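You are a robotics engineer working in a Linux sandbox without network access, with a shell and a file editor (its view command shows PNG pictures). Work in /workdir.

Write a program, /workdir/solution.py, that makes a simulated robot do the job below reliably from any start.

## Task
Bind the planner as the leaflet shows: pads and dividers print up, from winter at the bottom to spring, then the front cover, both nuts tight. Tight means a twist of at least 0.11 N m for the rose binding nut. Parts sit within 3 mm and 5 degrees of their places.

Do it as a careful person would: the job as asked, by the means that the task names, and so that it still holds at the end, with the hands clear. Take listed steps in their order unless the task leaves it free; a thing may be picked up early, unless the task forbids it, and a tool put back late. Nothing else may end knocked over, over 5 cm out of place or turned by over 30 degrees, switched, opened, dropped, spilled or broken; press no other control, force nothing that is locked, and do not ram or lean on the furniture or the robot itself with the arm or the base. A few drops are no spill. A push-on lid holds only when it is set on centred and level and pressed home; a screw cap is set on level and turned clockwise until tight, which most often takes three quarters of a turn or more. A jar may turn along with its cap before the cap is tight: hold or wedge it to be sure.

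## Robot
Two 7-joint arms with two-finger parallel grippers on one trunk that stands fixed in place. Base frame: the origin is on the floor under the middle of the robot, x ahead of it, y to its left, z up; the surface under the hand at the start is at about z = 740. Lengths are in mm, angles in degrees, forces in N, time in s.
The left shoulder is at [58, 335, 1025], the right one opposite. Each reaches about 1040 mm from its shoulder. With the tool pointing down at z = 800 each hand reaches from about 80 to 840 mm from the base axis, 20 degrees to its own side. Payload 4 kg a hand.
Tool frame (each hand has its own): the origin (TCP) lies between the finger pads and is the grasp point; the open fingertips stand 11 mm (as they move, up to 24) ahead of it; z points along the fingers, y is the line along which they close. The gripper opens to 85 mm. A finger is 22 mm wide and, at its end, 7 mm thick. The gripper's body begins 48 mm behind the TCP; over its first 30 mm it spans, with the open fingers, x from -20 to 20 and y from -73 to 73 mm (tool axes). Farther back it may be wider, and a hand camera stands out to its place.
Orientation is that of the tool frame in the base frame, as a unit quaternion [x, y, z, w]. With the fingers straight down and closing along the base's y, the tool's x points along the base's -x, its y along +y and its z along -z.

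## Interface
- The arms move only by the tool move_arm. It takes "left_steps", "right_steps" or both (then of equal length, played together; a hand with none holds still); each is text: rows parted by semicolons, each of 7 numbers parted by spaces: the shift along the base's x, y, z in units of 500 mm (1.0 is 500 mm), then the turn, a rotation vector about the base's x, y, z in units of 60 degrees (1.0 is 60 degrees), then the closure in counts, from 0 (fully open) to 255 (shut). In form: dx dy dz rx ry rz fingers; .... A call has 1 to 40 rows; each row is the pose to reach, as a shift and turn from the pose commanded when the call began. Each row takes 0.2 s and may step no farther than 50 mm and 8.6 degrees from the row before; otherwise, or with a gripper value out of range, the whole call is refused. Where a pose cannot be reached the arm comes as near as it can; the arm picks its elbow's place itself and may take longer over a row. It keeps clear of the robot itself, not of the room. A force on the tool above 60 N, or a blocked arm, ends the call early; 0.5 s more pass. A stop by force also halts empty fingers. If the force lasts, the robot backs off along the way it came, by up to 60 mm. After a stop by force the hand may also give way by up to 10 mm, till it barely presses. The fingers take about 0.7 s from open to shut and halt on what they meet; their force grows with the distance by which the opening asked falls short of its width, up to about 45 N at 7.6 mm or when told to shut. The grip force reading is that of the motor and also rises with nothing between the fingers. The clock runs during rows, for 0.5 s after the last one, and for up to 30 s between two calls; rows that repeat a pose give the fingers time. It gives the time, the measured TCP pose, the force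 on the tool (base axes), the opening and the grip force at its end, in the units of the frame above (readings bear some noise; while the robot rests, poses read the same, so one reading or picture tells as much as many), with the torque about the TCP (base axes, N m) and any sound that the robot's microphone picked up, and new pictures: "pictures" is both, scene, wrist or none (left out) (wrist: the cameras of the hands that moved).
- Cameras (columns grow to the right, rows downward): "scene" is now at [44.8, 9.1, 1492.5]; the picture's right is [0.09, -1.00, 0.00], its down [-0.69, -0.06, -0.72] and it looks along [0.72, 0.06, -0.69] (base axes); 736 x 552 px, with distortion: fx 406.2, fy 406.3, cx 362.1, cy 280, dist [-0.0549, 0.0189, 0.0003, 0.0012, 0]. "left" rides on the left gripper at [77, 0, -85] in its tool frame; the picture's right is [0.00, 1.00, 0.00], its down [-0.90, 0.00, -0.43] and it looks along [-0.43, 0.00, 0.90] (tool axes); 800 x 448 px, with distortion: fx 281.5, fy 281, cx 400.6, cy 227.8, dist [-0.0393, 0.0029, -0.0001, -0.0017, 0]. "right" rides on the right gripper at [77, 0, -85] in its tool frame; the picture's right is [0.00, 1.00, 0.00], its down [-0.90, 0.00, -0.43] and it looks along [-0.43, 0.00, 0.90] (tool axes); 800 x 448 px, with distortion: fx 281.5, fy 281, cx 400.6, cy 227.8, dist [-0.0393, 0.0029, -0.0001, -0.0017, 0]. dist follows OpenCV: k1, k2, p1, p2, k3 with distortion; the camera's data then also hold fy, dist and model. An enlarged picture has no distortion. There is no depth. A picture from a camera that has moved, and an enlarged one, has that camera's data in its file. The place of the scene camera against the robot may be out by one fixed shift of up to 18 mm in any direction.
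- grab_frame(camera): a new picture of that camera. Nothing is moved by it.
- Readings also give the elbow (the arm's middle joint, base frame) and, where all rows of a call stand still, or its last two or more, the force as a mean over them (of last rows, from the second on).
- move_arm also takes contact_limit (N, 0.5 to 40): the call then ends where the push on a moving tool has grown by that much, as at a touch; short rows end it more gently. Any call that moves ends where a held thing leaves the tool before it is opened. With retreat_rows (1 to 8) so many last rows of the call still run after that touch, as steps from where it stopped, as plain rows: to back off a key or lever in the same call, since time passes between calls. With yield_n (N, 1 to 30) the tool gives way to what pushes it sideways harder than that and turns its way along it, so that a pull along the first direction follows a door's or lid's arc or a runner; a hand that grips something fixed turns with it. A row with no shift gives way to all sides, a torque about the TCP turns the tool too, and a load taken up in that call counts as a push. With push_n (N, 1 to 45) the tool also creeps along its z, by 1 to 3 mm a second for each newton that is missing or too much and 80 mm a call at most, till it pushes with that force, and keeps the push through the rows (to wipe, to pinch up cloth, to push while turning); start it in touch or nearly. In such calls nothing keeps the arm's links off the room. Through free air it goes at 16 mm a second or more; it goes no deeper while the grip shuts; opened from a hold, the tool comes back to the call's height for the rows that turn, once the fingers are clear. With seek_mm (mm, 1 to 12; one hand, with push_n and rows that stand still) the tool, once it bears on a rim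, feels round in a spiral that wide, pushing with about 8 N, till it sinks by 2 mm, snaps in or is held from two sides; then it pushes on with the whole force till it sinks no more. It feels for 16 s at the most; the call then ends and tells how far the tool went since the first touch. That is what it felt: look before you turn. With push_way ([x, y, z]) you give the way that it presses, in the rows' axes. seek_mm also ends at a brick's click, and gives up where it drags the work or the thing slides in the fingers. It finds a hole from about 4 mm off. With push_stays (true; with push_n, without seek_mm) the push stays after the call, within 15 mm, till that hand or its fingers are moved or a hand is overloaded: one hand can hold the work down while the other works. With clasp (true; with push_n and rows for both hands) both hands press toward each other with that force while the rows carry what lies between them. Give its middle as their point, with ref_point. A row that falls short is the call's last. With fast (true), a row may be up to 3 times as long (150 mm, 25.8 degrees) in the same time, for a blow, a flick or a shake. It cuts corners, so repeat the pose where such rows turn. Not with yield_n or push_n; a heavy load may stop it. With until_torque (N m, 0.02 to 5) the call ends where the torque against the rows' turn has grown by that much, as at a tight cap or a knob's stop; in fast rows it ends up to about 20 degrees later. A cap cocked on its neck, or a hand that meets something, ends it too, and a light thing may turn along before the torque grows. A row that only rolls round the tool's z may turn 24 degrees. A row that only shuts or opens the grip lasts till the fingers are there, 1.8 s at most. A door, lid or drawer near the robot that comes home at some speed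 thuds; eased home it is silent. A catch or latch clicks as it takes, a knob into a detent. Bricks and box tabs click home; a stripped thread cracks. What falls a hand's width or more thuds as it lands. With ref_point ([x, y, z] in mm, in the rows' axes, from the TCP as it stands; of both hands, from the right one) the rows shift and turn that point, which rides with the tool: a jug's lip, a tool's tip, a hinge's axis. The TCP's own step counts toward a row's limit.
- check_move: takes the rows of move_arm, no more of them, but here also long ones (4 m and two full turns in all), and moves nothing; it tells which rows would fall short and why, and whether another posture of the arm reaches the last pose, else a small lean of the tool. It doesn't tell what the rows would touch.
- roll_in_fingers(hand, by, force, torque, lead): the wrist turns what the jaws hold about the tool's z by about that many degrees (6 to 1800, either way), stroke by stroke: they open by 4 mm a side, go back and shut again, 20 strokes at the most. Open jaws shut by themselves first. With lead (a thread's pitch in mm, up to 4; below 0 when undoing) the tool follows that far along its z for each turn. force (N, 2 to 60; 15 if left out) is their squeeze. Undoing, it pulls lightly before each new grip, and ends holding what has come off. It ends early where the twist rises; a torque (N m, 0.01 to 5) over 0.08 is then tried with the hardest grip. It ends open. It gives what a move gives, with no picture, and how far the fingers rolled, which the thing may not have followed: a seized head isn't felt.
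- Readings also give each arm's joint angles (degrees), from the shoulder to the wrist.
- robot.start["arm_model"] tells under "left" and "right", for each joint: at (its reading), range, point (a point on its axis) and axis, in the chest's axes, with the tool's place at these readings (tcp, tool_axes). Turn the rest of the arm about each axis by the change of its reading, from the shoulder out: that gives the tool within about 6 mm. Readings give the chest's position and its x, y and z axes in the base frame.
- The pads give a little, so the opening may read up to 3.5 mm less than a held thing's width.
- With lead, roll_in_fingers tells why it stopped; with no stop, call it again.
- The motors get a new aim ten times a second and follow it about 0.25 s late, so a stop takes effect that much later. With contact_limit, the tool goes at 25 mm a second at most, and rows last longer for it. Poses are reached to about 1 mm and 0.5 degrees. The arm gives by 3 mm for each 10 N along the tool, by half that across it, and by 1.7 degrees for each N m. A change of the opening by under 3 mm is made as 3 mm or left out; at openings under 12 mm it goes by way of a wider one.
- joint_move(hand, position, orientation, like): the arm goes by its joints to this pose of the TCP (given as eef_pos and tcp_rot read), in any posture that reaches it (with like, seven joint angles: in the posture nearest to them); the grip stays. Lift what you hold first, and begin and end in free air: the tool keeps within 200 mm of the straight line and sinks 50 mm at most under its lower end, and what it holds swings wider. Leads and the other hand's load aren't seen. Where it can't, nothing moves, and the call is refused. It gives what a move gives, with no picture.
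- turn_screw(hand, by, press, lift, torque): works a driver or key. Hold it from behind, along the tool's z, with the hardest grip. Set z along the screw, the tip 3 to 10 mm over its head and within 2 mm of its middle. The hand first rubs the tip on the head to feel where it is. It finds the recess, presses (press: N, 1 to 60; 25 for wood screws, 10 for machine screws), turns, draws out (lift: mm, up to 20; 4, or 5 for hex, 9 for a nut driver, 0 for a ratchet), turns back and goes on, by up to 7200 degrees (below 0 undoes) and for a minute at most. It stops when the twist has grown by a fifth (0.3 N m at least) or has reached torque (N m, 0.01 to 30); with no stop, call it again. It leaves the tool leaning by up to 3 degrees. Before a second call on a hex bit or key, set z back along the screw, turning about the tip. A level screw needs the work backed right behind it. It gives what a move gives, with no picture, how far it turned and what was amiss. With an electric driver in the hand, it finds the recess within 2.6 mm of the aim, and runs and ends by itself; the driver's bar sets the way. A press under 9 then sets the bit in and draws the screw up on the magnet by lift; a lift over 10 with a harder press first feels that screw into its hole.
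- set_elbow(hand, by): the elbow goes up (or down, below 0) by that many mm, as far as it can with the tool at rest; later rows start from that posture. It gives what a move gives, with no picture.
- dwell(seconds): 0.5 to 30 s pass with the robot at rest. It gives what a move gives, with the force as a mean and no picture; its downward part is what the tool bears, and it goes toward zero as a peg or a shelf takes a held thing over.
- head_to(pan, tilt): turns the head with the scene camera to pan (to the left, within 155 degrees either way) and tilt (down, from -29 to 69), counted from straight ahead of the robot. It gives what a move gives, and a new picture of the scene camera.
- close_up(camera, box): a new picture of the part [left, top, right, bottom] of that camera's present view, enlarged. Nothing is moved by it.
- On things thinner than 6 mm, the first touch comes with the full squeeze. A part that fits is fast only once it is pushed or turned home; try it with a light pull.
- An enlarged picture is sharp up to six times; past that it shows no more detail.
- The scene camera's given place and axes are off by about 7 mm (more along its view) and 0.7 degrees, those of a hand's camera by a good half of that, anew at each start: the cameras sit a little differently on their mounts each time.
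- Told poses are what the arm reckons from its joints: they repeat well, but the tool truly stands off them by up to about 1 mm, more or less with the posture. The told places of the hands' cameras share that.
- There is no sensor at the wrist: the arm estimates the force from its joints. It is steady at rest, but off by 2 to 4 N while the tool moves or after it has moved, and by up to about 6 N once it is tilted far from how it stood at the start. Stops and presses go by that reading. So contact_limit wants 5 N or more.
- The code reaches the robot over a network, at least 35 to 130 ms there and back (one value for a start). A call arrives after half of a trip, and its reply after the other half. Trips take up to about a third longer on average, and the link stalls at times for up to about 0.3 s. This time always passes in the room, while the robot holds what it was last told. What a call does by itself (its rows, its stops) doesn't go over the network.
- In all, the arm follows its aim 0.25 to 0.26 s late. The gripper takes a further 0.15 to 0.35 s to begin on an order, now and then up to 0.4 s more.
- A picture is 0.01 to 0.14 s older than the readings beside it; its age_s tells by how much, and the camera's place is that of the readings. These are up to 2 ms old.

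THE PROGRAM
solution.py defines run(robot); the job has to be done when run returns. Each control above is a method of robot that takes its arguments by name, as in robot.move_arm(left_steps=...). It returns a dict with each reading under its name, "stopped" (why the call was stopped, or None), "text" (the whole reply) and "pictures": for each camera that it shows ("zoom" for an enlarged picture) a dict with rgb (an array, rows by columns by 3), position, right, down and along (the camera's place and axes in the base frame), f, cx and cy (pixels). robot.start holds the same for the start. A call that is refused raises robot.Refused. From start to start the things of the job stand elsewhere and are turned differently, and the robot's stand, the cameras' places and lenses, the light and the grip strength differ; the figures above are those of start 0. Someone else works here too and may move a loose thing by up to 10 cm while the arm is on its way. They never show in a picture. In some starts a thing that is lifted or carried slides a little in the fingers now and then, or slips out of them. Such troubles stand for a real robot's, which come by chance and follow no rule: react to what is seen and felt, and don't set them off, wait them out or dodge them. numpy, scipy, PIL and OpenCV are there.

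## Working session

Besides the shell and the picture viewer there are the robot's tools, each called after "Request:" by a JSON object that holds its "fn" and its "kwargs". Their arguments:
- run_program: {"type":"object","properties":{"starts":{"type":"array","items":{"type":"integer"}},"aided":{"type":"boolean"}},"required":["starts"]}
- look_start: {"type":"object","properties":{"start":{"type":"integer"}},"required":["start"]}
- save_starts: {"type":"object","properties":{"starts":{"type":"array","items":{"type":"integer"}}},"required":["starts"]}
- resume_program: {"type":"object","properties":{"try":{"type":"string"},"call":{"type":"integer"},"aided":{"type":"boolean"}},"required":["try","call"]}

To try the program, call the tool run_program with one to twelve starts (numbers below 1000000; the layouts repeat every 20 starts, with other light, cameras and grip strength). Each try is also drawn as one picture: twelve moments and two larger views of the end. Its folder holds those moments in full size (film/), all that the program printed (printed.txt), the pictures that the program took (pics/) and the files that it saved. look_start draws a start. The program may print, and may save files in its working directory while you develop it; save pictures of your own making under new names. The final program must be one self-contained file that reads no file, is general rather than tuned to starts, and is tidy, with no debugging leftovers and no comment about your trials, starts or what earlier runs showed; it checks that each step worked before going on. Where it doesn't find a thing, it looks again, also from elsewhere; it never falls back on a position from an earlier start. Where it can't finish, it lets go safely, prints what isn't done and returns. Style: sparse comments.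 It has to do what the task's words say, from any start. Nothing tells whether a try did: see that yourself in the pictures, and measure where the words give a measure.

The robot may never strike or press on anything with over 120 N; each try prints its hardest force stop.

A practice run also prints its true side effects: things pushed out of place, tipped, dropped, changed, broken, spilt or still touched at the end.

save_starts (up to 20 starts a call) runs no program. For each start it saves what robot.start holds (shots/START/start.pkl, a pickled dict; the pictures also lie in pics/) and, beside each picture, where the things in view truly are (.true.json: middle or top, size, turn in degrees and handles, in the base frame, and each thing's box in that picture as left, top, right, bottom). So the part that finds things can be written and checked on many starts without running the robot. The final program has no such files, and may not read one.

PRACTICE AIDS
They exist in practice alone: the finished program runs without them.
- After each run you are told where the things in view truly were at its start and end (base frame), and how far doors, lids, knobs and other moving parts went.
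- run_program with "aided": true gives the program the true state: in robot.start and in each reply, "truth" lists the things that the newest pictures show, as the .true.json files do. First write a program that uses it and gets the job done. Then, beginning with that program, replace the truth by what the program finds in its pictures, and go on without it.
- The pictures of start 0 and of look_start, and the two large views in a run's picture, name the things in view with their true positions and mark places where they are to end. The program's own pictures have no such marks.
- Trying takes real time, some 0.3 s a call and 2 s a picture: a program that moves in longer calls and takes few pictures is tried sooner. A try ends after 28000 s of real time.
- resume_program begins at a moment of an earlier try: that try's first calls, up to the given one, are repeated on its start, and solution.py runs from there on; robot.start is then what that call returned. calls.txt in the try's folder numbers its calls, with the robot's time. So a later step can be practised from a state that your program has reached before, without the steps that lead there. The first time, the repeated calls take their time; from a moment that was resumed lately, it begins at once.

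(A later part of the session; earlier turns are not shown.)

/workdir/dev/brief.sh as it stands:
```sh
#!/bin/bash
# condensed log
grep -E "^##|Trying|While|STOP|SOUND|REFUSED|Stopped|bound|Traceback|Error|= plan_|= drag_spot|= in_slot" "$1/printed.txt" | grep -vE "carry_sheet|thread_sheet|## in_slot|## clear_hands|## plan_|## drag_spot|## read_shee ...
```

```bash
cd /workdir; grep -c overreach dev/sol.py; for s in 0 7 2; do echo "=== $s"; dev/brief.sh runs/019_start$s 250 | grep -v "drag_spot"; done
```

```text
3
=== 0
## survey ()
## bind (winter pad)
## bind (winter divider)
## bind (autumn pad)
## bind (autumn divider)
## bind (summer pad)
## DROP summer pad row 30 at [618.5 76.99 922. ]
Trying again: dropped on purpose
## bind (summer pad)
 = in_slot False
## located t=287 [595.6 67. 752.07] tilt 6 yaw 156 nuts [([653.5, -94.5, 740. ])] TRUTH [([596.0, 68.0, 754.0], -24.0, 7), ([586.0, 88.0, 746.0], -82.0, 0), ([653.0, -94.0, 746.0], -6.0, 0)]
 = plan_drag [ -0. -90. 0.]
## located t=334 [598.08 -19.71 742.5 ] tilt 0 yaw 162 nuts [([ 653.5, -102. , 740. ]), ([586., 87., 740.])] TRUTH [([598.0, -19.0, 742.0], -18.0, 0), ([586.0, 88.0, 746.0], -82.0, 0), ([653.0, -102.0, 746.0], -5.0, 0)]
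 = plan_drag [-56.17 32.43 0. ]
## located t=375 [544.22 13.37 742.5 ] tilt 0 yaw 151 nuts [([ 653.5, -102. , 740. ]), ([586., 87., 740.])] TRUTH [([545.0, 14.0, 742.0], -29.0, 0), ([586.0, 88.0, 746.0], -82.0, 0), ([653.0, -102.0, 746.0], -5.0, 0)]
 = plan_face_grip (left, [488.04 68.07 742.5 ], [[ 0.77 0. 0.63] [ 0.63 0. -0.77] [ 0. 1. 0. ]])
## hand_over (summer pad, left, ([47.49 -0.33 61.53], [[ 0.38 0.93 0. ] [ 0. -0. 1. ] [ 0.93 -0.38 -0. ]]))
## bind (summer divider)
## DROP summer divider row 1 at [670.26 389.89 993. ]
 SOUND heard: thud
Trying again: dropped on purpose
## bind (summer divider)
 = in_slot False
## located t=519 [820.39 54.29 766.63] tilt 38 yaw 86 nuts [([ 653.5, -102. , 740. ]), ([586., 87., 740.])] TRUTH [([681.0, 367.0, 824.0], -157.0, 97), ([586.0, 88.0, 746.0], -82.0, 0), ([653.0, -102.0, 746.0], -5.0, 0)]
 = plan_drag [ 0. 150. 0.]
Stopped: the summer divider is not on the table
=== 7
## survey ()
## bind (winter pad)
## DROP winter pad row 12 at [657.72 -30.14 945.63]
 SOUND heard: thud
Trying again: dropped on purpose
## bind (winter pad)
 = in_slot False
## located t=96 [656.63 37.45 748.59] tilt 9 yaw 8 nuts [([ 733. , -157.5, 740. ])] TRUTH [([657.0, 36.0, 751.0], 8.0, 170), ([641.0, 67.0, 746.0], -97.0, 0), ([733.0, -157.0, 746.0], 179.0, 0)]
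 = plan_drag [ -0. -90. 0.]
Trying again: the left hand did not arrive (out of reach)
While clearing the hands: the left hand did not arrive (out of reach)
While clearing the hands: the left hand did not arrive (out of reach)
Stopped: the left hand does not come clear
=== 2
## survey ()
## bind (winter pad)
## bind (winter divider)
## bind (autumn pad)
## bind (autumn divider)
## DROP autumn divider row 17 at [607.32 19.6 922. ]
Trying again: dropped on purpose
## bind (autumn divider)
 = in_slot False
## located t=229 [601.02 40.39 750.22] tilt 8 yaw 47 nuts [([ 599.5, -111. , 740. ])] TRUTH [([596.0, 46.0, 752.0], -133.0, 7), ([595.0, 23.0, 746.0], -95.0, 0), ([600.0, -112.0, 746.0], -110.0, 0)]
 = plan_drag [ 0. 90. 0.]
## located t=276 [600.19 113.47 746.73] tilt 5 yaw 48 nuts [([ 599.5, -111. , 740. ])] TRUTH [([596.0, 119.0, 749.0], -131.0, 6), ([593.0, 64.0, 746.0], -94.0, 0), ([600.0, -112.0, 746.0], -110.0, 0)]
 = plan_drag [ 0. 60. 0.]
## located t=315 [599.14 174.13 744.43] tilt 7 yaw 47 nuts [([ 599.5, -111. , 740. ]), ([592. , 79.5, 740. ])] TRUTH [([594.0, 179.0, 747.0], -133.0, 6), ([593.0, 79.0, 746.0], -94.0, 0), ([600.0, -112.0, 746.0], -110.0, 0)]
 = plan_drag [ 0. 150. 0.]
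## located t=369 [591.04 310.06 741. ] tilt 0 yaw 34 nuts [([ 599.5, -111. , 740. ]), ([599.5, 76.5, 740. ])] TRUTH [([588.0, 315.0, 741.0], -146.0, 0), ([599.0, 77.0, 746.0], -71.0, 0), ([600.0, -112.0, 746.0], -110.0, 0)]
 = plan_drag [ -49.72 -185.54 0. ]
## located t=418 [542.13 126.88 741. ] tilt 0 yaw 33 nuts [([ 599.5, -111. , 740. ]), ([599.5, 75. , 740. ])] TRUTH [([540.0, 133.0, 741.0], -147.0, 0), ([599.0, 77.0, 746.0], -71.0, 0), ([600.0, -112.0, 746.0], -110.0, 0)]
 = plan_face_grip (right, [490.34 68. 741. ], [[-0.82 0. 0.57] [ 0.57 0. 0.82] [ 0. 1. 0. ]])
## hand_over (autumn divider, right, ([-46.71 0.21 62.39], [[ 0.37 -0.93 -0. ] [ 0. -0. 1. ] [-0.93 -0.37 0. ]]))
## bind (summer pad)
## bind (summer divider)
## bind (spring pad)
## bind (spring divider)
337 t=644.3 move l p[644.8 98.9 994.7] q[ 18 47 -11 45 8 87 -19] F[0.1 1.9 0.1] w0.0 g19 STOP stopped in row 7 (left hand): the held thing left the tool; the commanded pose is now the measured one
 SOUND heard: thud
Trying again: the left hand did not arrive (stopped in row 7 (left hand): the held thing left the tool; the commanded pose is now the measured one)
## bind (spring divider)
 = in_slot False
## located t=671 [637.03 119.59 772.4 ] tilt 22 yaw 13 nuts [([ 599.5, -111. , 740. ])] TRUTH [([638.0, 113.0, 774.0], -166.0, 157), ([599.0, 77.0, 746.0], -71.0, 0), ([600.0, -112.0, 746.0], -110.0, 0)]
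 = plan_drag [ -38.82 -144.89 0. ]
359 t=693.1 move l p[692.9 54.8 801.3] q[ 26 70 -6 33 15 80 -12] F[-0.8 5.7 2.7] w0.0 g19 STOP stopped in row 24 (left hand): the arm was blocked (hand on something outside); the commanded pose is now the measured one
## located t=717 [618.4 92.87 758.18] tilt 12 yaw 10 nuts [([ 599.5, -111. , 740. ])] TRUTH [([620.0, 86.0, 760.0], -170.0, 168), ([599.0, 76.0, 746.0], -71.0, 0), ([600.0, -112.0, 746.0], -110.0, 0)]
 = plan_drag [-23.29 86.93 0. ]
## located t=761 [597.41 172.51 741. ] tilt 0 yaw 5 nuts [([ 599.5, -111. , 740. ]), ([599.5, 75. , 740. ])] TRUTH [([600.0, 163.0, 741.0], -175.0, 180), ([600.0, 76.0, 746.0], -69.0, 0), ([600.0, -112.0, 746.0], -110.0, 0)]
 = plan_drag [-56.09 -32.38 0. ]
## located t=798 [545.5 141.65 741. ] tilt 0 yaw 5 nuts [([ 599.5, -111. , 740. ]), ([598., 69., 740.])] TRUTH [([546.0, 135.0, 741.0], -175.0, 180), ([598.0, 69.0, 746.0], -67.0, 0), ([600.0, -112.0, 746.0], -110.0, 0)]
 = plan_face_grip (left, [481.31 186.71 741. ], [[ 0.64 0. 0.77] [ 0.77 0. -0.64] [ 0. 1. 0. ]])
## hand_over (spring divider, left, ([36.19 -0.1 49.87], [[-0.71 0.71 0. ] [ 0. 0. -1. ] [-0.71 -0.71 0. ]]))
436 t=838.8 move r p[ 600.4 -174.5 1003.3] q[-36 38 -48 92 -20 44 64] F[2.4 2.5 1.5] w25.9 g0 STOP stopped in row 10 (right hand): the arm was blocked (upper arm on something outside); the commanded pose is now the measured one
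Trying again: the right hand did not arrive (stopped in row 10 (right hand): the arm was blocked (upper arm on something outside); the commanded pose is now the measured one)
## bind (spring divider)
 = in_slot False
## located t=883 [583.91 47.56 750.74] tilt 9 yaw 15 nuts [([ 599.5, -111. , 740. ])] TRUTH [([586.0, 40.0, 751.0], -165.0, 170), ([597.0, 69.0, 746.0], -67.0, 0), ([600.0, -112.0, 746.0], -110.0, 0)]
 = plan_drag [ -0. -90. 0.]
## located t=928 [588.47 -41.45 741. ] tilt 0 yaw 10 nuts [([ 599.5, -111. , 740. ]), ([601. , 76.5, 740. ])] TRUTH [([590.0, -48.0, 741.0], -170.0, 180), ([601.0, 76.0, 746.0], -92.0, 0), ([600.0, -112.0, 746.0], -110.0, 0)]
 = plan_drag [-47.15 27.22 0. ]
## located t=967 [541.79 -15.09 741. ] tilt 0 yaw 10 nuts [([ 599.5, -111. , 740. ]), ([601. , 76.5, 740. ])] TRUTH [([543.0, -22.0, 741.0], -170.0, 180), ([601.0, 76.0, 746.0], -92.0, 0), ([600.0, -112.0, 746.0], -110.0, 0)]
 = plan_face_grip (right, [491.36 -75.15 741. ], [[-0.82 0. 0.58] [ 0.58 0. 0.82] [ 0. 1. 0. ]])
511 t=990.6 move r p[488.5 -82.3 854.6] q[-21 84 -25 136 58 -86 135] F[ 5.3 -0.2 2.8] w34.0 g0 STOP stopped in row 7 (right hand): the arm was blocked (upper arm on something outside); the commanded pose is now the measured one
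Trying again: the right hand did not arrive (stopped in row 7 (right hand): the arm was blocked (upper arm on something outside); the commanded pose is now the measured one)
512 t=992.6 move r p[468.2 -80.4 854.4] q[-18 83 -20 138 61 -89 134] F[6.7 1.4 3.9] w34.0 g0 STOP stopped in row 4 (right hand): the arm was blocked (upper arm on something outside); the commanded pose is now the measured one
While clearing the hands: the right hand did not arrive (stopped in row 4 (right hand): the arm was blocked (upper arm on something outside); the commanded pose is now the measured one)
513 t=993.7 move r p[460.4 -63. 859.8] q[-21 84 -26 138 61 -83 138] F[5.9 0.5 3.1] w34.0 g0 STOP stopped in row 1 (right hand): the arm was blocked (upper arm on something outside); the commanded pose is now the measured one
While clearing the hands: the right hand did not arrive (stopped in row 1 (right hand): the arm was blocked (upper arm on something outside); the commanded pose is now the measured one)
514 t=995.6 move r p[446.3 -61.6 859.4] q[-18 83 -22 139 63 -86 137] F[4.7 2.7 2.8] w34.0 g0 STOP stopped in row 3 (right hand): the arm was blocked (upper arm on something outside); the commanded pose is now the measured one
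While clearing the hands: the right hand did not arrive (stopped in row 3 (right hand): the arm was blocked (upper arm on something outside); the commanded pose is now the measured one)
515 t=997.5 move r p[438.3 -47.1 864.8] q[-18 83 -24 139 62 -83 139] F[4.3 1.5 1.8] w34.0 g0 STOP stopped in row 1 (right hand): the arm was blocked (upper arm on something outside); the commanded pose is now the measured one
While clearing the hands: the right hand did not arrive (stopped in row 1 (right hand): the arm was blocked (upper arm on something outside); the commanded pose is now the measured one)
Stopped: the right hand does not come clear
```

```bash
cd /workdir; for s in 13 19 6; do echo "=== $s"; dev/brief.sh runs/019_start$s 215 | grep -v "drag_spot" | sed -E 's/nuts \[.*TRUTH/TRUTH/; s/the commanded pose is now the measured one//'; done; tail -22 runs/019_start7/printed.txt | cut -c1-200
```

```text
=== 13
## survey ()
## bind (winter pad)
REFUSED joint_move it found no way there; nothing moved
## bind (winter divider)
## bind (autumn pad)
## bind (autumn divider)
## DROP autumn divider row 18 at [608.23 -30.43 922. ]
Trying again: dropped on purpose
## bind (autumn divider)
 = in_slot False
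## located t=233 [600.47 -5.76 747.99] tilt 6 yaw 36 TRUTH [([595.0, 0.0, 750.0], -144.0, 7), ([660.0, -43.0, 746.0], 155.0, 0), ([619.0, 31.0, 746.0], 116.0, 0)]
 = plan_drag [ -7.76 -28.98 0. ]
## located t=272 [592.17 -33.83 746. ] tilt 5 yaw 39 TRUTH [([587.0, -28.0, 748.0], -142.0, 6), ([666.0, -56.0, 746.0], 172.0, 0), ([620.0, 32.0, 746.0], 116.0, 0)]
 = plan_drag [ 0. 30. 0.]
## located t=312 [593.33 -2.88 745.83] tilt 5 yaw 40 TRUTH [([588.0, 3.0, 748.0], -140.0, 6), ([666.0, -56.0, 746.0], 172.0, 0), ([625.0, 62.0, 746.0], 116.0, 0)]
 = plan_drag [ -0. -30. 0.]
## located t=352 [593.02 -32.21 745.13] tilt 4 yaw 38 TRUTH [([588.0, -26.0, 748.0], -142.0, 5), ([666.0, -56.0, 746.0], 172.0, 0), ([625.0, 56.0, 746.0], 116.0
 = plan_drag [ -0. -30. 0.]
## located t=390 [592.14 -56.93 741. ] tilt 0 yaw 40 TRUTH [([587.0, -51.0, 741.0], -140.0, 0), ([674.0, -70.0, 746.0], 176.0, 0), ([630.0, 55.0, 746.0], 93.0, 0)]
 = plan_drag [-49.91 28.82 0. ]
## located t=429 [542.47 -29.73 741. ] tilt 0 yaw 41 TRUTH [([538.0, -24.0, 741.0], -139.0, 0), ([674.0, -70.0, 746.0], 176.0, 0), ([630.0, 55.0, 746.0], 93.0, 0)]
 = plan_face_grip (right, [483.69 -81.01 741. ], [[ 0.66 0. 0.75] [-0.75 0. 0.66] [ 0. -1. 0. ]])
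## hand_over (autumn divider, right, ([40.8 -0.18 77.61], [[-0. 1. 0.] [ 0. 0. -1.] [-1. -0. -0.]]))
## bind (summer pad)
## bind (summer divider)
## bind (spring pad)
## DROP spring pad over the posts (np.float64(-2.1), np.float64(-5.1), 11)
Trying again: dropped on purpose
## bind (spring pad)
 = in_slot False
## located t=662 [727.82 -32.88 800.03] tilt 1 yaw 93 TRUTH [([728.0, -33.0, 801.0], -87.0, 0), ([674.0, -70.0, 746.0], 176.0, 0), ([630.0, 55.0, 746.0], 93.0, 0)]
 = plan_drag [-115.91 31.06 0. ]
## located t=710 [668.06 -12.91 771.4 ] tilt 34 yaw 88 TRUTH [([667.0, -12.0, 772.0], -92.0, 35), ([674.0, -70.0, 746.0], 176.0, 0), ([614.0, 56.0, 746.0], 92.0, 0)]
 = plan_drag [-51.96 -30. 0. ]
## located t=752 [614.07 -23.95 753.42] tilt 1 yaw 86 TRUTH [([614.0, -24.0, 755.0], -94.0, 0), ([656.0, -81.0, 746.0], 175.0, 0), ([562.0, 46.0, 746.0], 87.0, 0)]
 = plan_drag [ -0. -30. 0.]
## located t=793 [615.8 -51.48 748.45] tilt 6 yaw 86 TRUTH [([615.0, -51.0, 750.0], -94.0, 6), ([657.0, -104.0, 746.0], 174.0, 0), ([561.0, 45.0, 746.0], 87.0, 0)]
 = plan_drag [-25.98 -15. 0. ]
## located t=832 [592.08 -64.64 742.5 ] tilt 0 yaw 75 TRUTH [([591.0, -65.0, 742.0], -105.0, 0), ([652.0, -105.0, 746.0], -177.0, 0), ([561.0, 45.0, 746.0], 87.0, 0
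 = plan_drag [-49.85 13.36 0. ]
## located t=872 [547.22 -51.07 742.5 ] tilt 0 yaw 71 TRUTH [([547.0, -51.0, 742.0], -109.0, 0), ([652.0, -105.0, 746.0], -177.0, 0), ([561.0, 45.0, 746.0], 87.0
 = plan_face_grip (right, [ 483.39 -109.37 742.5 ], [[ 0.76 0. 0.65] [-0.65 0. 0.76] [ 0. -1. 0. ]])
## hand_over (spring pad, right, ([ 49.02 0.42 100.8 ], [[ 0.37 0.93 0. ] [ 0. 0. -1. ] [-0.93 0.37 -0. ]]))
Trying again: the spring pad does not go onto the posts
## bind (spring pad)
 = in_slot False
## located t=1005 [588.61 -17.01 746.24] tilt 6 yaw 55 TRUTH [([588.0, -17.0, 749.0], -125.0, 7), ([652.0, -105.0, 746.0], -177.0, 0), ([559.0, 47.0, 746.0], 86.0, 
 = plan_drag [ -0. -60. 0.]
## located t=1048 [590.4 -72.05 742.5 ] tilt 0 yaw 57 TRUTH [([590.0, -72.0, 742.0], -123.0, 0), ([652.0, -105.0, 746.0], -177.0, 0), ([559.0, 47.0, 746.0], 87.0, 0
 = plan_drag [-48.17 27.81 0. ]
## located t=1087 [547.05 -44.93 742.5 ] tilt 0 yaw 46 TRUTH [([547.0, -45.0, 742.0], -133.0, 0), ([652.0, -105.0, 746.0], -177.0, 0), ([554.0, 54.0, 746.0], 81.
 = plan_face_grip (right, [ 493.34 -101.5 742.5 ], [[ 0.73 0. 0.69] [-0.69 0. 0.73] [ 0. -1. 0. ]])
## hand_over (spring pad, right, ([41.75 0.06 78.02], [[-0. 1. 0.01] [ 0. 0.01 -1. ] [-1. -0. -0. ]]))
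Trying again: the spring pad does not go onto the posts
## bind (spring pad)
 = in_slot False
## located t=1224 [590.17 -17.5 742.5 ] tilt 0 yaw 57 TRUTH [([590.0, -17.0, 742.0], -123.0, 0), ([652.0, -105.0, 746.0], -177.0, 0), ([554.0, 54.0, 746.0], 8
 = plan_drag [-47.94 -83.04 0. ]
## located t=1264 [541.76 -99.84 742.5 ] tilt 0 yaw 66 TRUTH [([541.0, -100.0, 742.0], -114.0, 0), ([652.0, -105.0, 746.0], -177.0, 0), ([554.0, 54.0, 746.0],
 = plan_face_grip (right, [ 491.88 -160.36 742.5 ], [[ 0.7 0. 0.72] [-0.72 0. 0.7 ] [ 0. -1. 0. ]])
692 t=1284.1 move r p[ 459.1 -181.7 762.9] q[ -26 96 -3 129 75 -101 -45] F[3.6 1.6 2.3] w34.3 g0 STOP stopped in row 4 (right hand): the arm was blocked (upper arm on something outside); the commanded pose is now th
Trying again: the right hand did not arrive (stopped in row 4 (right hand): the arm was blocked (upper arm on something outside); )
693 t=1286.2 move r p[ 439.1 -179.9 763. ] q[ -25 96 0 130 78 -102 -44] F[2.4 2.1 2.4] w34.3 g0 STOP stopped in row 4 (right hand): the arm was blocked (upper arm on something outside); the commanded pose is now the
While clearing the hands: the right hand did not arrive (stopped in row 4 (right hand): the arm was blocked (upper arm on something outside); )
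694 t=1287.4 move r p[ 435.5 -173.9 811.9] q[-28 91 -3 137 79 -98 -42] F[4.1 0.1 2.1] w34.3 g0 STOP stopped in row 4 (right hand): the arm was blocked; 
While clearing the hands: the right hand did not arrive (stopped in row 4 (right hand): the arm was blocked; )
695 t=1289.4 move r p[ 421.6 -172. 813.5] q[ -26 91 1 138 81 -101 -41] F[4. 0.3 2.6] w34.3 g0 STOP stopped in row 4 (right hand): the arm was blocked (upper arm on something outside); the commanded pose is now the m
While clearing the hands: the right hand did not arrive (stopped in row 4 (right hand): the arm was blocked (upper arm on something outside); )
696 t=1291.9 move r p[ 414.6 -158.4 857.7] q[-25 85 -1 144 81 -99 -40] F[3.7 1.6 2.3] w34.3 g0 STOP stopped in row 2 (right hand): the arm was blocked (upper arm on something outside); the commanded pose is now the 
While clearing the hands: the right hand did not arrive (stopped in row 2 (right hand): the arm was blocked (upper arm on something outside); )
Stopped: the right hand does not come clear
=== 19
## survey ()
## bind (winter pad)
## bind (winter divider)
## bind (autumn pad)
## bind (autumn divider)
## bind (summer pad)
## DROP summer pad row 6 at [675.56 -38.98 993.5 ]
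Trying again: dropped on purpose
## bind (summer pad)
 = in_slot False
## located t=274 [656.1 44.19 748.78] tilt 7 yaw 2 TRUTH [([656.0, 43.0, 751.0], 2.0, 173), ([733.0, 142.0, 746.0], -15.0, 0), ([622.0, 10.0, 746.0], 121.0, 0)]
 = plan_drag [-15.53 57.96 0. ]
## located t=313 [637.64 100.09 742.5 ] tilt 0 yaw 170 TRUTH [([639.0, 99.0, 742.0], -10.0, 180), ([733.0, 142.0, 746.0], -15.0, 0), ([620.0, 13.0, 746.0], 119.0, 
 = plan_drag [-46.11 -12.36 0. ]
## located t=350 [593.28 88.24 742.5 ] tilt 0 yaw 3 TRUTH [([594.0, 87.0, 742.0], 3.0, 180), ([733.0, 142.0, 746.0], -15.0, 0), ([620.0, 13.0, 746.0], 119.0, 0)]
 = plan_face_grip (right, [536.39 34.26 742.5 ], [[ 0.75 0. 0.66] [-0.66 0. 0.75] [ 0. -1. 0. ]])
## hand_over (summer pad, right, ([35.84 -0.69 48.25], [[ 0.71 0.71 0. ] [ 0. -0.01 1. ] [ 0.71 -0.71 -0. ]]))
## bind (summer divider)
## bind (spring pad)
## DROP spring pad over the posts (np.float64(-5.9), np.float64(1.1), 11)
Trying again: dropped on purpose
## bind (spring pad)
 = in_slot False
## located t=534 [762.13 76.68 800.48] tilt 0 yaw 92 TRUTH [([763.0, 76.0, 801.0], -88.0, 0), ([733.0, 142.0, 746.0], -15.0, 0), ([620.0, 13.0, 746.0], 119.0, 0)]
 = plan_drag [-120. 0. 0.]
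## located t=582 [696.45 76.6 759.24] tilt 20 yaw 90 TRUTH [([697.0, 75.0, 760.0], -90.0, 20), ([733.0, 142.0, 746.0], -15.0, 0), ([620.0, 13.0, 746.0], 119.0, 0)]
 = plan_drag [-45. 77.94 0. ]
## located t=626 [659.6 138.85 742.5 ] tilt 0 yaw 90 TRUTH [([659.0, 137.0, 742.0], -89.0, 0), ([733.0, 142.0, 746.0], -15.0, 0), ([620.0, 13.0, 746.0], 119.0, 0)]
 = plan_drag [-68.07 -18.24 0. ]
## located t=664 [593.3 120.89 742.5 ] tilt 0 yaw 105 TRUTH [([593.0, 120.0, 742.0], -74.0, 0), ([733.0, 142.0, 746.0], -15.0, 0), ([620.0, 13.0, 746.0], 119.0, 0)
 = plan_face_grip (left, [528.7 165.35 742.5 ], [[ 0.49 0. 0.87] [ 0.87 0. -0.49] [ 0. 1. 0. ]])
## hand_over (spring pad, left, ([ 23.52 -0.29 106.54], [[-0.7 0.71 0.01] [ 0. -0. 1. ] [ 0.71 0.7 -0. ]]))
## hand_over (spring pad, right, ([41.5 0. 78. ], [[ 0. 1. 0.] [ 0. 0. -1.] [-1. 0. 0.]]))
## bind (spring divider)
## DROP spring divider row 26 at [664.32 67.81 922. ]
 SOUND heard: thud
Trying again: dropped on purpose
## bind (spring divider)
 = in_slot False
## located t=810 [656.73 84.87 747.43] tilt 5 yaw 60 TRUTH [([651.0, 87.0, 748.0], -120.0, 5), ([734.0, 143.0, 746.0], -15.0, 0), ([620.0, 13.0, 746.0], 119.0, 
 = plan_drag [ 0. 60. 0.]
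## located t=850 [657.97 136.65 741. ] tilt 0 yaw 58 TRUTH [([652.0, 139.0, 741.0], -122.0, 0), ([742.0, 184.0, 746.0], -20.0, 0), ([620.0, 6.0, 746.0], 144.0, 0
 = plan_drag [-66.44 -38.36 0. ]
## located t=889 [593.43 99.81 741. ] tilt 0 yaw 60 TRUTH [([587.0, 102.0, 741.0], -120.0, 0), ([742.0, 184.0, 746.0], -20.0, 0), ([620.0, 3.0, 746.0], 147.0, 0)]
 = plan_face_grip (right, [537.68 44.65 741. ], [[-0.62 0. 0.79] [ 0.79 0. 0.62] [ 0. 1. 0. ]])
## hand_over (spring divider, right, ([-29.46 -0.41 92.66], [[-0.37 -0.93 0. ] [-0. 0. 1. ] [-0.93 0.37 -0. ]]))
## bind (front cover)
## mount_nut (left)
## inspect_nut (left, [742. 186. 740.])
## rearrange_nut (left, Nut(foot=([741.92, 185.66, 740. ]), bore=([-0., -0., -1.])))
## free_spot (left, 0)
## pick_nut (left, [741.92 185.66 740. ], (11.53, 0, -62.32, 11))
## inspect_nut (left, [640.53 130.8 740. ])
## pick_nut (left, [642.46 131.95 740. ], (76.53, 35, -19.16, 2.50))
## tighten_nut (left, [854.93 110.2 817. ])
## mount_nut (right)
## inspect_nut (right, [620.5 4.5 740. ])
## pick_nut (right, [620.23 4.1 740. ], (24.17, 43, 31.10, 2.50))
## tighten_nut (right, [855.33 30.8 817. ])
## ALL DONE
=== 6
## survey ()
## bind (winter pad)
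## DROP winter pad over the posts (np.float64(3.1), np.float64(3.9), 9)
Trying again: dropped on purpose
## bind (winter pad)
 = in_slot False
## located t=111 [783.25 -27.51 780.34] tilt 0 yaw 73 TRUTH [([783.0, -28.0, 782.0], -107.0, 1), ([705.0, 102.0, 746.0], 117.0, 0), ([613.0, -51.0, 746.0], -94.0,
 = plan_drag [-144.89 -38.82 0. ]
## located t=163 [722.01 -24.53 765.13] tilt 27 yaw 92 TRUTH [([721.0, -25.0, 767.0], -88.0, 28), ([705.0, 102.0, 746.0], 117.0, 0), ([613.0, -51.0, 746.0], -94.0
 = plan_drag [-45. 77.94 0. ]
## located t=208 [706.48 0.29 761.57] tilt 24 yaw 93 TRUTH [([706.0, 0.0, 763.0], -86.0, 23), ([705.0, 102.0, 746.0], 117.0, 0), ([613.0, -51.0, 746.0], -94.0, 0)
 = plan_drag [-63.64 63.64 0. ]
## located t=253 [676.77 28.38 742.5 ] tilt 0 yaw 90 TRUTH [([677.0, 28.0, 742.0], -90.0, 0), ([703.0, 114.0, 746.0], 99.0, 0), ([613.0, -51.0, 746.0], -94.0, 0)]
 = plan_drag [-85.55 22.92 0. ]
## located t=296 [595.02 50.48 742.5 ] tilt 0 yaw 101 TRUTH [([595.0, 50.0, 742.0], -79.0, 0), ([701.0, 122.0, 746.0], 90.0, 0), ([607.0, -56.0, 746.0], -90.0, 0)
 = plan_face_grip (left, [534.34 100.15 742.5 ], [[ 0.56 0. 0.83] [ 0.83 0. -0.56] [ 0. 1. 0. ]])
## hand_over (winter pad, left, ([ 21.5 0.41 107.41], [[-0.71 0.7 -0. ] [ 0. 0. 1. ] [ 0.7 0.71 -0. ]]))
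## hand_over (winter pad, right, ([41.5 0. 78. ], [[ 0. 1. 0.] [ 0. 0. -1.] [-1. 0. 0.]]))
## bind (winter divider)
## DROP winter divider row 15 at [658.22 -30.39 922. ]
Trying again: dropped on purpose
## bind (winter divider)
 = in_slot False
## located t=440 [649.89 -1.95 748.58] tilt 5 yaw 23 TRUTH [([646.0, 4.0, 748.0], -156.0, 5), ([701.0, 122.0, 746.0], 90.0, 0), ([607.0, -56.0, 746.0], -90.0, 0)]
 = plan_drag [ 0. 30. 0.]
## located t=478 [650.42 26.45 747.49] tilt 6 yaw 21 TRUTH [([646.0, 32.0, 747.0], -158.0, 6), ([701.0, 122.0, 746.0], 90.0, 0), ([607.0, -50.0, 746.0], -90.0, 0)
 = plan_drag [ -7.76 -28.98 0. ]
## located t=517 [642. -1.53 747.53] tilt 5 yaw 21 TRUTH [([638.0, 4.0, 747.0], -157.0, 6), ([701.0, 122.0, 746.0], 90.0, 0), ([601.0, -78.0, 746.0], -87.0, 0)]
 = plan_drag [ 0. 30. 0.]
## located t=557 [641. 26.22 741. ] tilt 0 yaw 17 TRUTH [([638.0, 32.0, 741.0], -162.0, 0), ([701.0, 122.0, 746.0], 90.0, 0), ([607.0, -81.0, 746.0], -64.0, 0)
 = plan_drag [-49.79 -28.74 0. ]
## located t=596 [591.6 -0.77 741. ] tilt 0 yaw 18 TRUTH [([588.0, 5.0, 741.0], -162.0, 0), ([701.0, 122.0, 746.0], 90.0, 0), ([607.0, -81.0, 746.0], -64.0, 0)]
 = plan_face_grip (right, [525.97 -43.7 741. ], [[ 0.64 0. 0.77] [-0.77 0. 0.64] [ 0. -1. 0. ]])
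## hand_over (winter divider, right, ([47.25 0.06 61.99], [[-0.37 0.93 -0. ] [ 0. -0. -1. ] [-0.93 -0.37 -0. ]]))
## bind (autumn pad)
## bind (autumn divider)
## bind (summer pad)
## bind (summer divider)
## bind (spring pad)
## DROP spring pad row 33 at [760.44 -29.66 875.88]
Trying again: dropped on purpose
## bind (spring pad)
 = in_slot False
## located t=903 [763.37 -27.39 800.18] tilt 1 yaw 98 TRUTH [([764.0, -27.0, 801.0], -82.0, 0), ([701.0, 122.0, 746.0], 90.0, 0), ([607.0, -81.0, 746.0], -64.0
 = plan_drag [-103.92 60. 0. ]
## located t=950 [706.48 16.21 772. ] tilt 35 yaw 93 TRUTH [([705.0, 16.0, 773.0], -86.0, 36), ([701.0, 122.0, 746.0], 90.0, 0), ([607.0, -81.0, 746.0], -64.0,
 = plan_drag [-60. 0. 0.]
## located t=991 [643.55 11.77 742.5 ] tilt 0 yaw 90 TRUTH [([642.0, 12.0, 742.0], -91.0, 0), ([701.0, 122.0, 746.0], 90.0, 0), ([607.0, -81.0, 746.0], -64.0, 
 = plan_drag [-52.33 0. 0. ]
## located t=1030 [593.19 11.75 742.5 ] tilt 0 yaw 96 TRUTH [([593.0, 11.0, 742.0], -84.0, 0), ([701.0, 122.0, 746.0], 90.0, 0), ([607.0, -81.0, 746.0], -64.0,
 = plan_face_grip (left, [536.73 66.18 742.5 ], [[ 0.63 0. 0.78] [ 0.78 0. -0.63] [ 0. 1. 0. ]])
## hand_over (spring pad, left, ([ 23.33 -0.39 107.5 ], [[-0.71 0.71 -0. ] [-0. -0. 1. ] [ 0.71 0.71 0.01]]))
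## hand_over (spring pad, right, ([41.5 0. 78. ], [[ 0. 1. 0.] [ 0. 0. -1.] [-1. 0. 0.]]))
## bind (spring divider)
## bind (front cover)
## mount_nut (left)
## inspect_nut (left, [703. 123. 740.])
## rearrange_nut (left, Nut(foot=([701.59, 121.72, 740. ]), bore=([-0., -0., -1.])))
## free_spot (left, 0)
## pick_nut (left, [701.59 121.72 740. ], (9.15, 0, -88.33, 7))
## inspect_nut (left, [640.22 29.61 740. ])
## pick_nut (left, [641.25 30.22 740. ], (44.45, 45, -27.59, 2.50))
## tighten_nut (left, [856.42 9.61 817. ])
REFUSED move_arm row 2 steps farther than a row can; nothing moved
Trying again: row 2 steps farther than a row can; nothing moved
## tighten_nut (left, [856.42 9.61 817. ])
## mount_nut (right)
## inspect_nut (right, [607. -81. 740.])
## pick_nut (right, [607.07 -80.55 740. ], (108.35, 38, 24.86, 2.50))
## tighten_nut (right, [856.02 -69.89 817. ])
## ALL DONE
## plan_drag (winter pad, [656.63  37.45 748.59], [[ 0.99 -0.13  0.02] [ 0.13  0.98 -0.15] [-0.01  0.15  0.99]])
   = plan_drag [ -0. -90.   0.]
## drag_spot (winter pad, [656.63  37.45 748.59], [[ 0.99 -0.13  0.02] [ 0.13  0.98 -0.15] [-0.01  0.15  0.99]], [ -0. -90.   0.])
   = drag_spot [660.75  13.07 744.89]
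 61 t=102.6 move l p[660.1  13.4 796.3] q[ 24  66 -13  43  13  73  -5] F[ 1.  -0.9 -0.1] T[ 0.14  0.15 -0.01] w0.0 g25 
 62 t=104.6 move l p[661.   12.9 774.4] q[ 24  67 -13  43  13  71  -5] F[ 0.3 -1.5  0.8] T[0.3  0.19 0.06] w0.0 g25 STOP stopped in row 7 (left hand): the force on the tool changed by as much as was a
 63 t=113.2 move l p[663.6 -58.8 768.2] q[ 31  76 -12  24  12  80  -8] F[ 0.   2.4 11. ] T[0.23 0.31 0.1 ] w0.0 g21 
 64 t=115.3 move l p[661.9 -76.1 768.3] q[ 32  79 -12  17  12  84  -8] F[-2.5  1.8 11.6] T[ 0.36  0.34 -0.09] w0.0 g21 
 65 t=116.5 move l p[660.7 -77.2 800.2] q[ 33  78 -12  14  11  89  -7] F[-0.5 -1.3  1.7] T[ 0.15 -0.03 -0.03] w0.0 g25 
 66 t=117.2 move l p[661.9 -75.9 808.8] q[ 33  78 -12  12  11  90  -7] F[ 0.3 -1.3  1.2] T[ 0.13  0.04 -0.09] w0.0 g25 
 67 t=119.3 move l p[660.1 -74.7 864.5] q[34 77 -9  4  9 99 -6] F[ 0.1 -1.2  1.4] T[0.25 0.02 0.04] w0.0 g25 
 68 t=120.3 move l p[658.8 -74.7 874.1] q[ 34  77  -9   1   9 101  -6] F[ 1.4 -0.3  0.4] T[0.07 0.39 0.09] w0.0 g25 
Trying again: the left hand did not arrive (out of reach)
## clear_hands ()
 69 t=121.6 move l p[657.6 -73.3 891. ] q[ 34  75  -9   2   8 101  -6] F[ 0.6 -1.4  0.1] T[ 0.25  0.09 -0.09] w0.0 g25 
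 70 t=122.8 move l p[656.3 -72.4 901.7] q[ 34  75  -9   1   8 102  -6] F[ 1.1 -1.1  0.5] T[ 0.26  0.25 -0.05] w0.0 g25 
While clearing the hands: the left hand did not arrive (out of reach)
 71 t=124.2 move l p[654.6 -71.3 918. ] q[ 34  73  -6   2   6 103  -6] F[ 0.1 -2.7  1.1] T[ 0.38  0.   -0.06] w0.0 g24 
 72 t=125.3 move l p[653.4 -70.9 928.3] q[ 34  73  -6   1   6 104  -6] F[-1.  -1.1  0.5] T[ 0.18 -0.03 -0.18] w0.0 g24 
While clearing the hands: the left hand did not arrive (out of reach)
Stopped: the left hand does not come clear
                                                                                                                                                                                                        
```

```bash
cd /workdir; grep -n "## hand_over (spring pad" -A62 runs/019_start13/printed.txt | head -75 | cut -c1-210; echo; grep -n "## bind (summer divider)" -A50 runs/019_start13/printed.txt | grep -E "sheet_rise|find_holes|move l" | cut -c1-200; echo; grep -n "REFUSED move_arm" -B12 -A12 runs/019_start6/printed.txt | cut -c1-200
```

```text
670:## hand_over (spring pad, right, ([ 49.02   0.42 100.8 ], [[ 0.37  0.93  0.  ] [ 0.    0.   -1.  ] [-0.93  0.37 -0.  ]]))
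671-473 t=905.6 move r p[ 605.7  -20.7 1004.9] q[ 35  48  17  40 -13  92 -99] F[-0.8 -0.6 -0.7] T[-0.15 -0.01 -0.08] w4.7 g28 
672-474 t=907.5 move r p[609.2 -69.  976.3] q[ 11  39   4  73 -39  68 -83] F[ 1.4 -0.2 -1. ] T[-0.15  0.33  0.12] w4.7 g28 
673-475 t=911.1 move l p[607.9  20.5 974.9] q[ 11  41  -5  71 -34  63 -90] F[ 1.6 -1.1 -1.6] T[ 0.03  0.07 -0.2 ] w25.7 g0 
674-476 t=913.3 move l p[608.6   0.2 946. ] q[ 13  43  -5  72 -34  59 -90] F[ 1.9 -0.8  0.1] T[ 0.03  0.14 -0.17] w25.7 g0 
675-477 t=914.6 move l p[608.9   0.5 946.2] q[ 13  43  -5  72 -34  60 -91] F[ 3.3 -0.5 -1. ] T[-0.03  0.15 -0.18] w4.7 g28 
676-478 t=915.8 move r p[608.9 -69.  976.1] q[ 11  39   4  73 -39  68 -83] F[ 1.1 -0.1  0.2] T[-0.24  0.32  0.05] w26.1 g0 
677-479 t=918.1 move r p[ 608.3 -118.5 1050.2] q[  7  35   5  66 -37  80 -85] F[-0.5  0.3 -0.9] T[-0.12  0.18 -0.06] w26.1 g0 
678-480 t=922.7 join r p[ 590.2 -279.4 1009.5] q[  0  33 -10  69   6  79 -10] F[-0.4 -0.1 -0.5] T[-0.26 -0.03  0.03] w26.1 g0 
679-   = hand_over (left, ([ 0.  0. 97.], [[-1.  0.  0.] [ 0.  0.  1.] [ 0.  1.  0.]]))
680-481 t=925.8 move l p[607.7 -30.5 921.7] q[ 37  43   8  68  -7  55 -85] F[ 2.1  2.2 -2.4] T[-0.28  0.19 -0.22] w4.7 g28 
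681-482 t=930.0 move l p[711.4 -30.5 849.1] q[ 39  68 -12  92 -46 -74 -67] F[1.2 0.7 0.1] T[ 0.04 -0.21 -0.07] w4.7 g28 
682-483 t=932.7 move r p[773.5 -30.5 934.1] q[ 27  53  -1  50  17  53 -35] F[ 1.5 -1.6  0.5] T[-0.03  0.27 -0.01] w85.0 g0 
683-484 pic close_up right
684-   = find_holes [[807.07 -71.29 834.42] [808.36   8.7  834.7 ]]
685-   = shows_print True
686-485 t=933.8 move l p[709.  -31.3 840.4] q[ 39  69 -12  91 -48 -74 -67] F[ 1.   2.  -1.4] T[ 0.17 -0.4  -0.03] w4.7 g28 
687-486 pic close_up right
688-   = find_holes [[805.76 -70.54 827.03] [805.73   9.46 826.69]]
689-   = shows_print True
690-487 t=935.7 move l p[710.5 -31.9 835.5] q[ 40  70 -11  90 -47 -76 -68] F[2.5 1.2 0.9] T[ 0.15 -0.73 -0.03] w5.1 g28 STOP stopped in row 6 (left hand): the force on the tool changed by as much as was asked; 
691-488 pic close_up right
692-   = sheet_rise 14.19
693-489 t=936.8 move l p[708.5 -30.2 841.4] q[ 39  68 -12  92 -48 -73 -66] F[ 1.5  1.  -2.8] T[ 0.13 -0.73 -0.07] w4.7 g29 
694-490 pic close_up right
695-   = find_holes [[804.94 -69.59 826.41] [805.05  10.41 826.61]]
696-   = shows_print True
697-491 t=937.9 move l p[710.  -31.8 838.5] q[ 40  70 -11  90 -48 -75 -67] F[ 3.6  2.6 -1.2] T[ 0.02 -0.41 -0.28] w4.7 g28 
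698-492 pic close_up right
699-   = find_holes [[807.01 -70.66 825.97] [806.72   9.34 826.23]]
700-   = shows_print True
701-493 t=939.0 move l p[709.8 -30.7 839.2] q[ 40  69 -12  91 -48 -74 -67] F[ 2.5  2.  -0.3] T[ 0.03 -0.38 -0.1 ] w4.7 g29 
702-494 pic close_up right
703-   = find_holes [[806.86 -69.55 825.72] [806.59  10.45 825.89]]
704-   = shows_print True
705-495 t=940.2 move l p[709.7 -30.7 839.1] q[ 40  69 -12  91 -48 -74 -67] F[ 2.7  2.3 -0.6] T[ 0.01 -0.42 -0.1 ] w4.7 g28 
706-496 pic close_up right
707-   = find_holes [[806.89 -69.56 825.79] [806.56  10.44 825.8 ]]
708-   = shows_print True
709-497 t=942.4 move l p[709.6 -32.5 833.1] q[ 40  72 -11  89 -47 -77 -69] F[0.8 1.9 0.4] T[ 0.15 -0.74 -0.16] w5.1 g28 STOP stopped in row 6 (left hand): the force on the tool changed by as much as was asked; 
710-498 pic close_up right
711-   = sheet_rise 14.53
712-499 t=943.6 move l p[709.  -31.5 840.1] q[ 40  69 -12  91 -48 -74 -67] F[-0.3  1.7 -1.8] T[-0.02 -0.62 -0.24] w4.7 g28 
713-500 pic close_up right
714-   = find_holes [[805.89 -70.02 826.8 ] [805.33   9.98 826.6 ]]
715-   = shows_print True
716-501 t=945.6 move l p[710.4 -31.7 835.7] q[ 40  70 -11  90 -47 -75 -68] F[1.4 2.1 1.4] T[ 0.1  -0.71 -0.07] w5.1 g28 STOP stopped in row 6 (left hand): the force on the tool changed by as much as was asked; 
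717-502 pic close_up right
718-   = sheet_rise 14.53
719-503 t=946.8 move l p[708.3 -30.2 840.3] q[ 39  68 -12  91 -48 -73 -67] F[ 1.9  1.1 -2.1] T[ 0.11 -0.7  -0.15] w4.7 g28 
720-504 pic close_up right
721-   = find_holes [[804.77 -69.25 825.38] [804.61  10.75 825.62]]
722-   = shows_print True
723-505 t=948.0 move l p[710.5 -31.5 839.9] q[ 40  69 -11  91 -48 -74 -67] F[ 2.1  1.  -1.6] T[ 0.14 -0.59  0.25] w4.7 g28 
724-506 pic close_up right
725-   = find_holes [[807.4  -70.54 826.64] [807.16   9.46 826.91]]
726-   = shows_print True
727-507 t=949.1 move l p[709.3 -31.2 838.5] q[ 40  69 -11  91 -47 -74 -68] F[ 2.6  1.  -1.1] T[ 0.16 -0.46  0.19] w4.7 g28 
728-508 pic close_up right
729-   = find_holes [[806.07 -70.17 825.93] [805.86   9.83 825.88]]
730-   = shows_print True
731-509 t=951.0 move l p[709.9 -31.8 835.1] q[ 40  70 -11  90 -47 -76 -68] F[2.1 1.9 0.9] T[ 0.25 -0.71  0.06] w5.1 g28 STOP stopped in row 6 (left hand): the force on the tool changed by as much as was asked; 
732-510 pic close_up right
--
850:## hand_over (spring pad, right, ([41.75  0.06 78.02], [[-0.    1.    0.01] [ 0.    0.01 -1.  ] [-1.   -0.   -0.  ]]))
851-593 t=1121.5 move r p[607.7 -30.3 998.1] q[ 34  47  15  44 -11  89 -99] F[-0.6 -1.3  0.6] T[-0.01 -0.09  0.01] w4.7 g28 
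852-594 t=1123.5 move r p[609.1 -85.3 955.5] q[  0  42  -4  79 -47  65 -70] F[ 1.4  1.1 -0.3] T[-0.34  0.22  0.05] w4.7 g28 
853-595 t=1127.1 move l p[607.7  33.8 963.1] q[  2  43 -11  77 -44  60 -77] F[ 1.7 -0.6 -2.1] T[-0.09  0.08 -0.33] w26.5 g0 
854-596 t=1129.1 move l p[608.1   8.7 939.8] q[  4  45 -11  78 -45  56 -76] F[ 0.6  2.  -2.1] T[-0.42 -0.27 -0.01] w26.5 g0 
855-597 t=1130.4 move l p[608.2   8.9 940. ] q[  4  45 -11  78 -45  56 -76] F[ 0.7  1.8 -2.1] T[-0.42 -0.25  0.01] w4.7 g28 
856-598 t=1131.6 move r p[608.9 -85.1 955.2] q[  0  42  -5  79 -47  65 -69] F[1.4 0.7 1.2] T[-0.4   0.22  0.03] w26.1 g0 
857-599 t=1133.9 move r p[ 608.5 -147.6 1018.3] q[ -6  38  -3  74 -45  77 -72] F[1.1 0.9 1.3] T[-0.32  0.27 -0.03] w26.1 g0 
858-600 t=1137.9 join r p[ 590.1 -279.5 1009.9] q[  0  33 -10  69   6  79  -9] F[-1.5  0.5  0. ] T[-0.27 -0.16  0.01] w26.1 g0 
859-   = hand_over (left, ([ 0.  0. 97.], [[-1.  0.  0.] [ 0.  0.  1.] [ 0.  1.  0.]]))
860-601 t=1141.3 move l p[608.6 -30.3 921.6] q[ 38  43   9  68  -8  56 -84] F[ 1.1 -0.9 -1.8] T[ 0.06  0.12 -0.02] w4.7 g28 

420-296 t=557.6 move l p[770.5 361.8 903.6] q[ -7  62 -15  31  11  82  25] F[ 0.8  0.6 -1.4] T[-0.1  -0.04 -0.05] w85.0 g0 
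423-298 t=559.7 move l p[767.9 362.  904. ] q[ -8  62 -15  32  11  82  25] F[ 0.2  1.2 -1.9] T[-0.12 -0.12 -0.07] w25.7 g0 
424-299 t=562.3 move l p[768.4 361.5 855.6] q[ -8  63 -15  38  11  75  24] F[ 1.  -0.7 -3.9] T[ 0.12 -0.24  0.02] w25.7 g0 
427-301 t=563.6 move l p[768.5 361.6 855.7] q[ -8  63 -15  38  11  75  25] F[ 1.2 -0.2 -3.4] T[ 0.04 -0.15  0.09] w2.0 g24 
428-302 t=564.8 move l p[767.9 362.  891.6] q[ -8  62 -15  34  10  80  25] F[-0.2  0.5 -2.6] T[ 0.03 -0.21 -0.02] w2.0 g24 
429-303 t=566.1 move l p[732.9 378.2 993.8] q[-10  53 -15  33   9  89  27] F[ 0.5  0.7 -1.4] T[-0.17 -0.05  0.05] w2.0 g24 
430-304 t=572.3 move l p[608.5 -30.2 923. ] q[ 35  43   4  67  -3  56 -88] F[ 1.8  0.3 -3.2] T[ 0.06  0.11 -0.18] w2.0 g24 
431-305 t=576.7 move l p[711.4 -31.7 851.4] q[ 43  67  -9  87 -57 -71 -62] F[ 1.4  0.6 -1. ] T[ 0.13 -0.34  0.04] w2.0 g24 
434-   = find_holes [[806.06 -71.02 832.81] [806.56   8.98 833.04]]
436-308 t=580.4 move l p[712.  -30.4 840.9] q[ 43  68  -9  86 -58 -71 -62] F[ 1.5  0.1 -1.4] T[ 0.1  -0.61  0.11] w2.0 g24 
438-   = find_holes [[806.76 -69.66 821.87] [806.63  10.34 822.12]]
440-310 t=581.5 move l p[710.8 -31.5 841.8] q[ 43  68  -9  86 -57 -71 -62] F[ 0.4  0.6 -0.9] T[ 0.04 -0.53  0.05] w2.0 g24 
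442-   = find_holes [[805.91 -71.09 823.99] [805.75   8.91 823.63]]
444-312 t=583.8 move l p[711.5 -31.3 820.5] q[ 43  71  -9  85 -57 -72 -63] F[ 0.8  1.9 -1.1] T[ 0.18 -0.52 -0.27] w2.0 g24 
446-   = sheet_rise 0.40
447-314 t=585.0 move l p[711.5 -31.4 820.8] q[ 43  71  -9  85 -57 -72 -63] F[ 0.8  2.1 -0.9] T[ 0.17 -0.51 -0.27] w10.9 g0 
448-315 t=586.8 move l p[666.9 -31.2 829.9] q[ 46  69 -10  92 -59 -76 -66] F[ 1.8  2.6 -0.6] T[ 0.11 -0.32 -0.22] w10.9 g0 
450-   = sheet_rise 0.40
454-319 t=592.5 move l p[667.  -30.3 959. ] q[ 45  53 -12  96 -64 -71 -55] F[ 0.8  1.5 -2.2] T[ 0.06 -0.53  0.01] w10.9 g0 

930-651 t=1244.0 move l p[824.6  -1.3 849.8] q[ 43  70  24  41  21  48 -70] F[-0.9 -2.  -0.7] T[ 0.25 -0.16  0.31] w22.8 g22 
931-652 pic close_up left
932-   = find_nut_face [835.53   3.26 836.2 ]
933-   = find_tip [856.42   9.61 817.  ]
934-653 t=1245.5 move l p[845.1   4.5 846.7] q[ 40  73  23  33  20  51 -67] F[-1.  -3.2 -1.9] T[ 0.5  -0.32  0.48] w22.8 g22 
935-654 t=1246.6 move l p[846.    5.3 845.9] q[ 40  73  23  35  20  49 -68] F[-1.2 -0.8 -0.9] T[ 0.31 -0.24  0.  ] w22.8 g22 
936-655 t=1248.3 move l p[846.1   5.2 841.6] q[ 40  73  23  35  20  48 -68] F[-1.3 -1.3  3.2] T[ 0.37 -0.06  0.26] w22.8 g21 
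937-656 pic close_up left
938-   = find_nut_face [857.11   9.49 827.24]
939-   = mount_nut [856.42   9.61 817.  ]
940-## tighten_nut (left, [856.42   9.61 817.  ])
941-657 t=1251.4 move l p[851.   19.  840.7] q[ -3  85 -78  31  45  54  48] F[-0.8 -2.5  1.3] T[ 0.06 -0.3   0.13] w22.8 g22 
942:REFUSED move_arm row 2 steps farther than a row can; nothing moved
943-Trying again: row 2 steps farther than a row can; nothing moved
944-## clear_hands ()
945-658 t=1252.6 move l p[851.1  18.9 840.6] q[ -3  85 -77  31  44  53  48] F[-0.3 -2.2  0. ] T[ 0.11 -0.34  0.05] w22.8 g22 STOP stopped in row 3 (left hand): the force on the tool changed by as much
946-659 t=1254.0 move l p[851.   19.5 840.3] q[ -3  85 -77  32  44  53  48] F[-0.1 -2.7 -0.8] T[ 0.17 -0.2  -0.02] w32.0 g0 
947-660 t=1255.5 move l p[837.3  47.8 871.8] q[ -8  82 -77  39  44  53  46] F[ 1.6 -1.8 -1.6] T[ 0.   -0.09 -0.31] w32.0 g0 
948-661 t=1257.0 move l p[790.5  66.1 960.5] q[-16  72 -78  52  43  53  37] F[ 1.  -0.9 -0.1] T[ 0.26  0.01 -0.23] w32.0 g0 
949-662 t=1260.8 join l p[ 590.1  280.4 1010.2] q[ -1  33 -11  69   6  79 -10] F[ 0.8 -0.3 -1.7] T[ 0.17  0.05 -0.18] w32.0 g0 
950-## tighten_nut (left, [856.42   9.61 817.  ])
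951-663 t=1264.0 move l p[845.6   5.6 855.4] q[ 38  72  14  33  30  52 -70] F[-0.1 -2.4 -1.8] T[ 0.3  -0.26  0.16] w35.2 g0 
952-664 pic close_up left
953-   = find_nut_face [855.85   9.43 826.97]
954-   = nut_level 814.97
```

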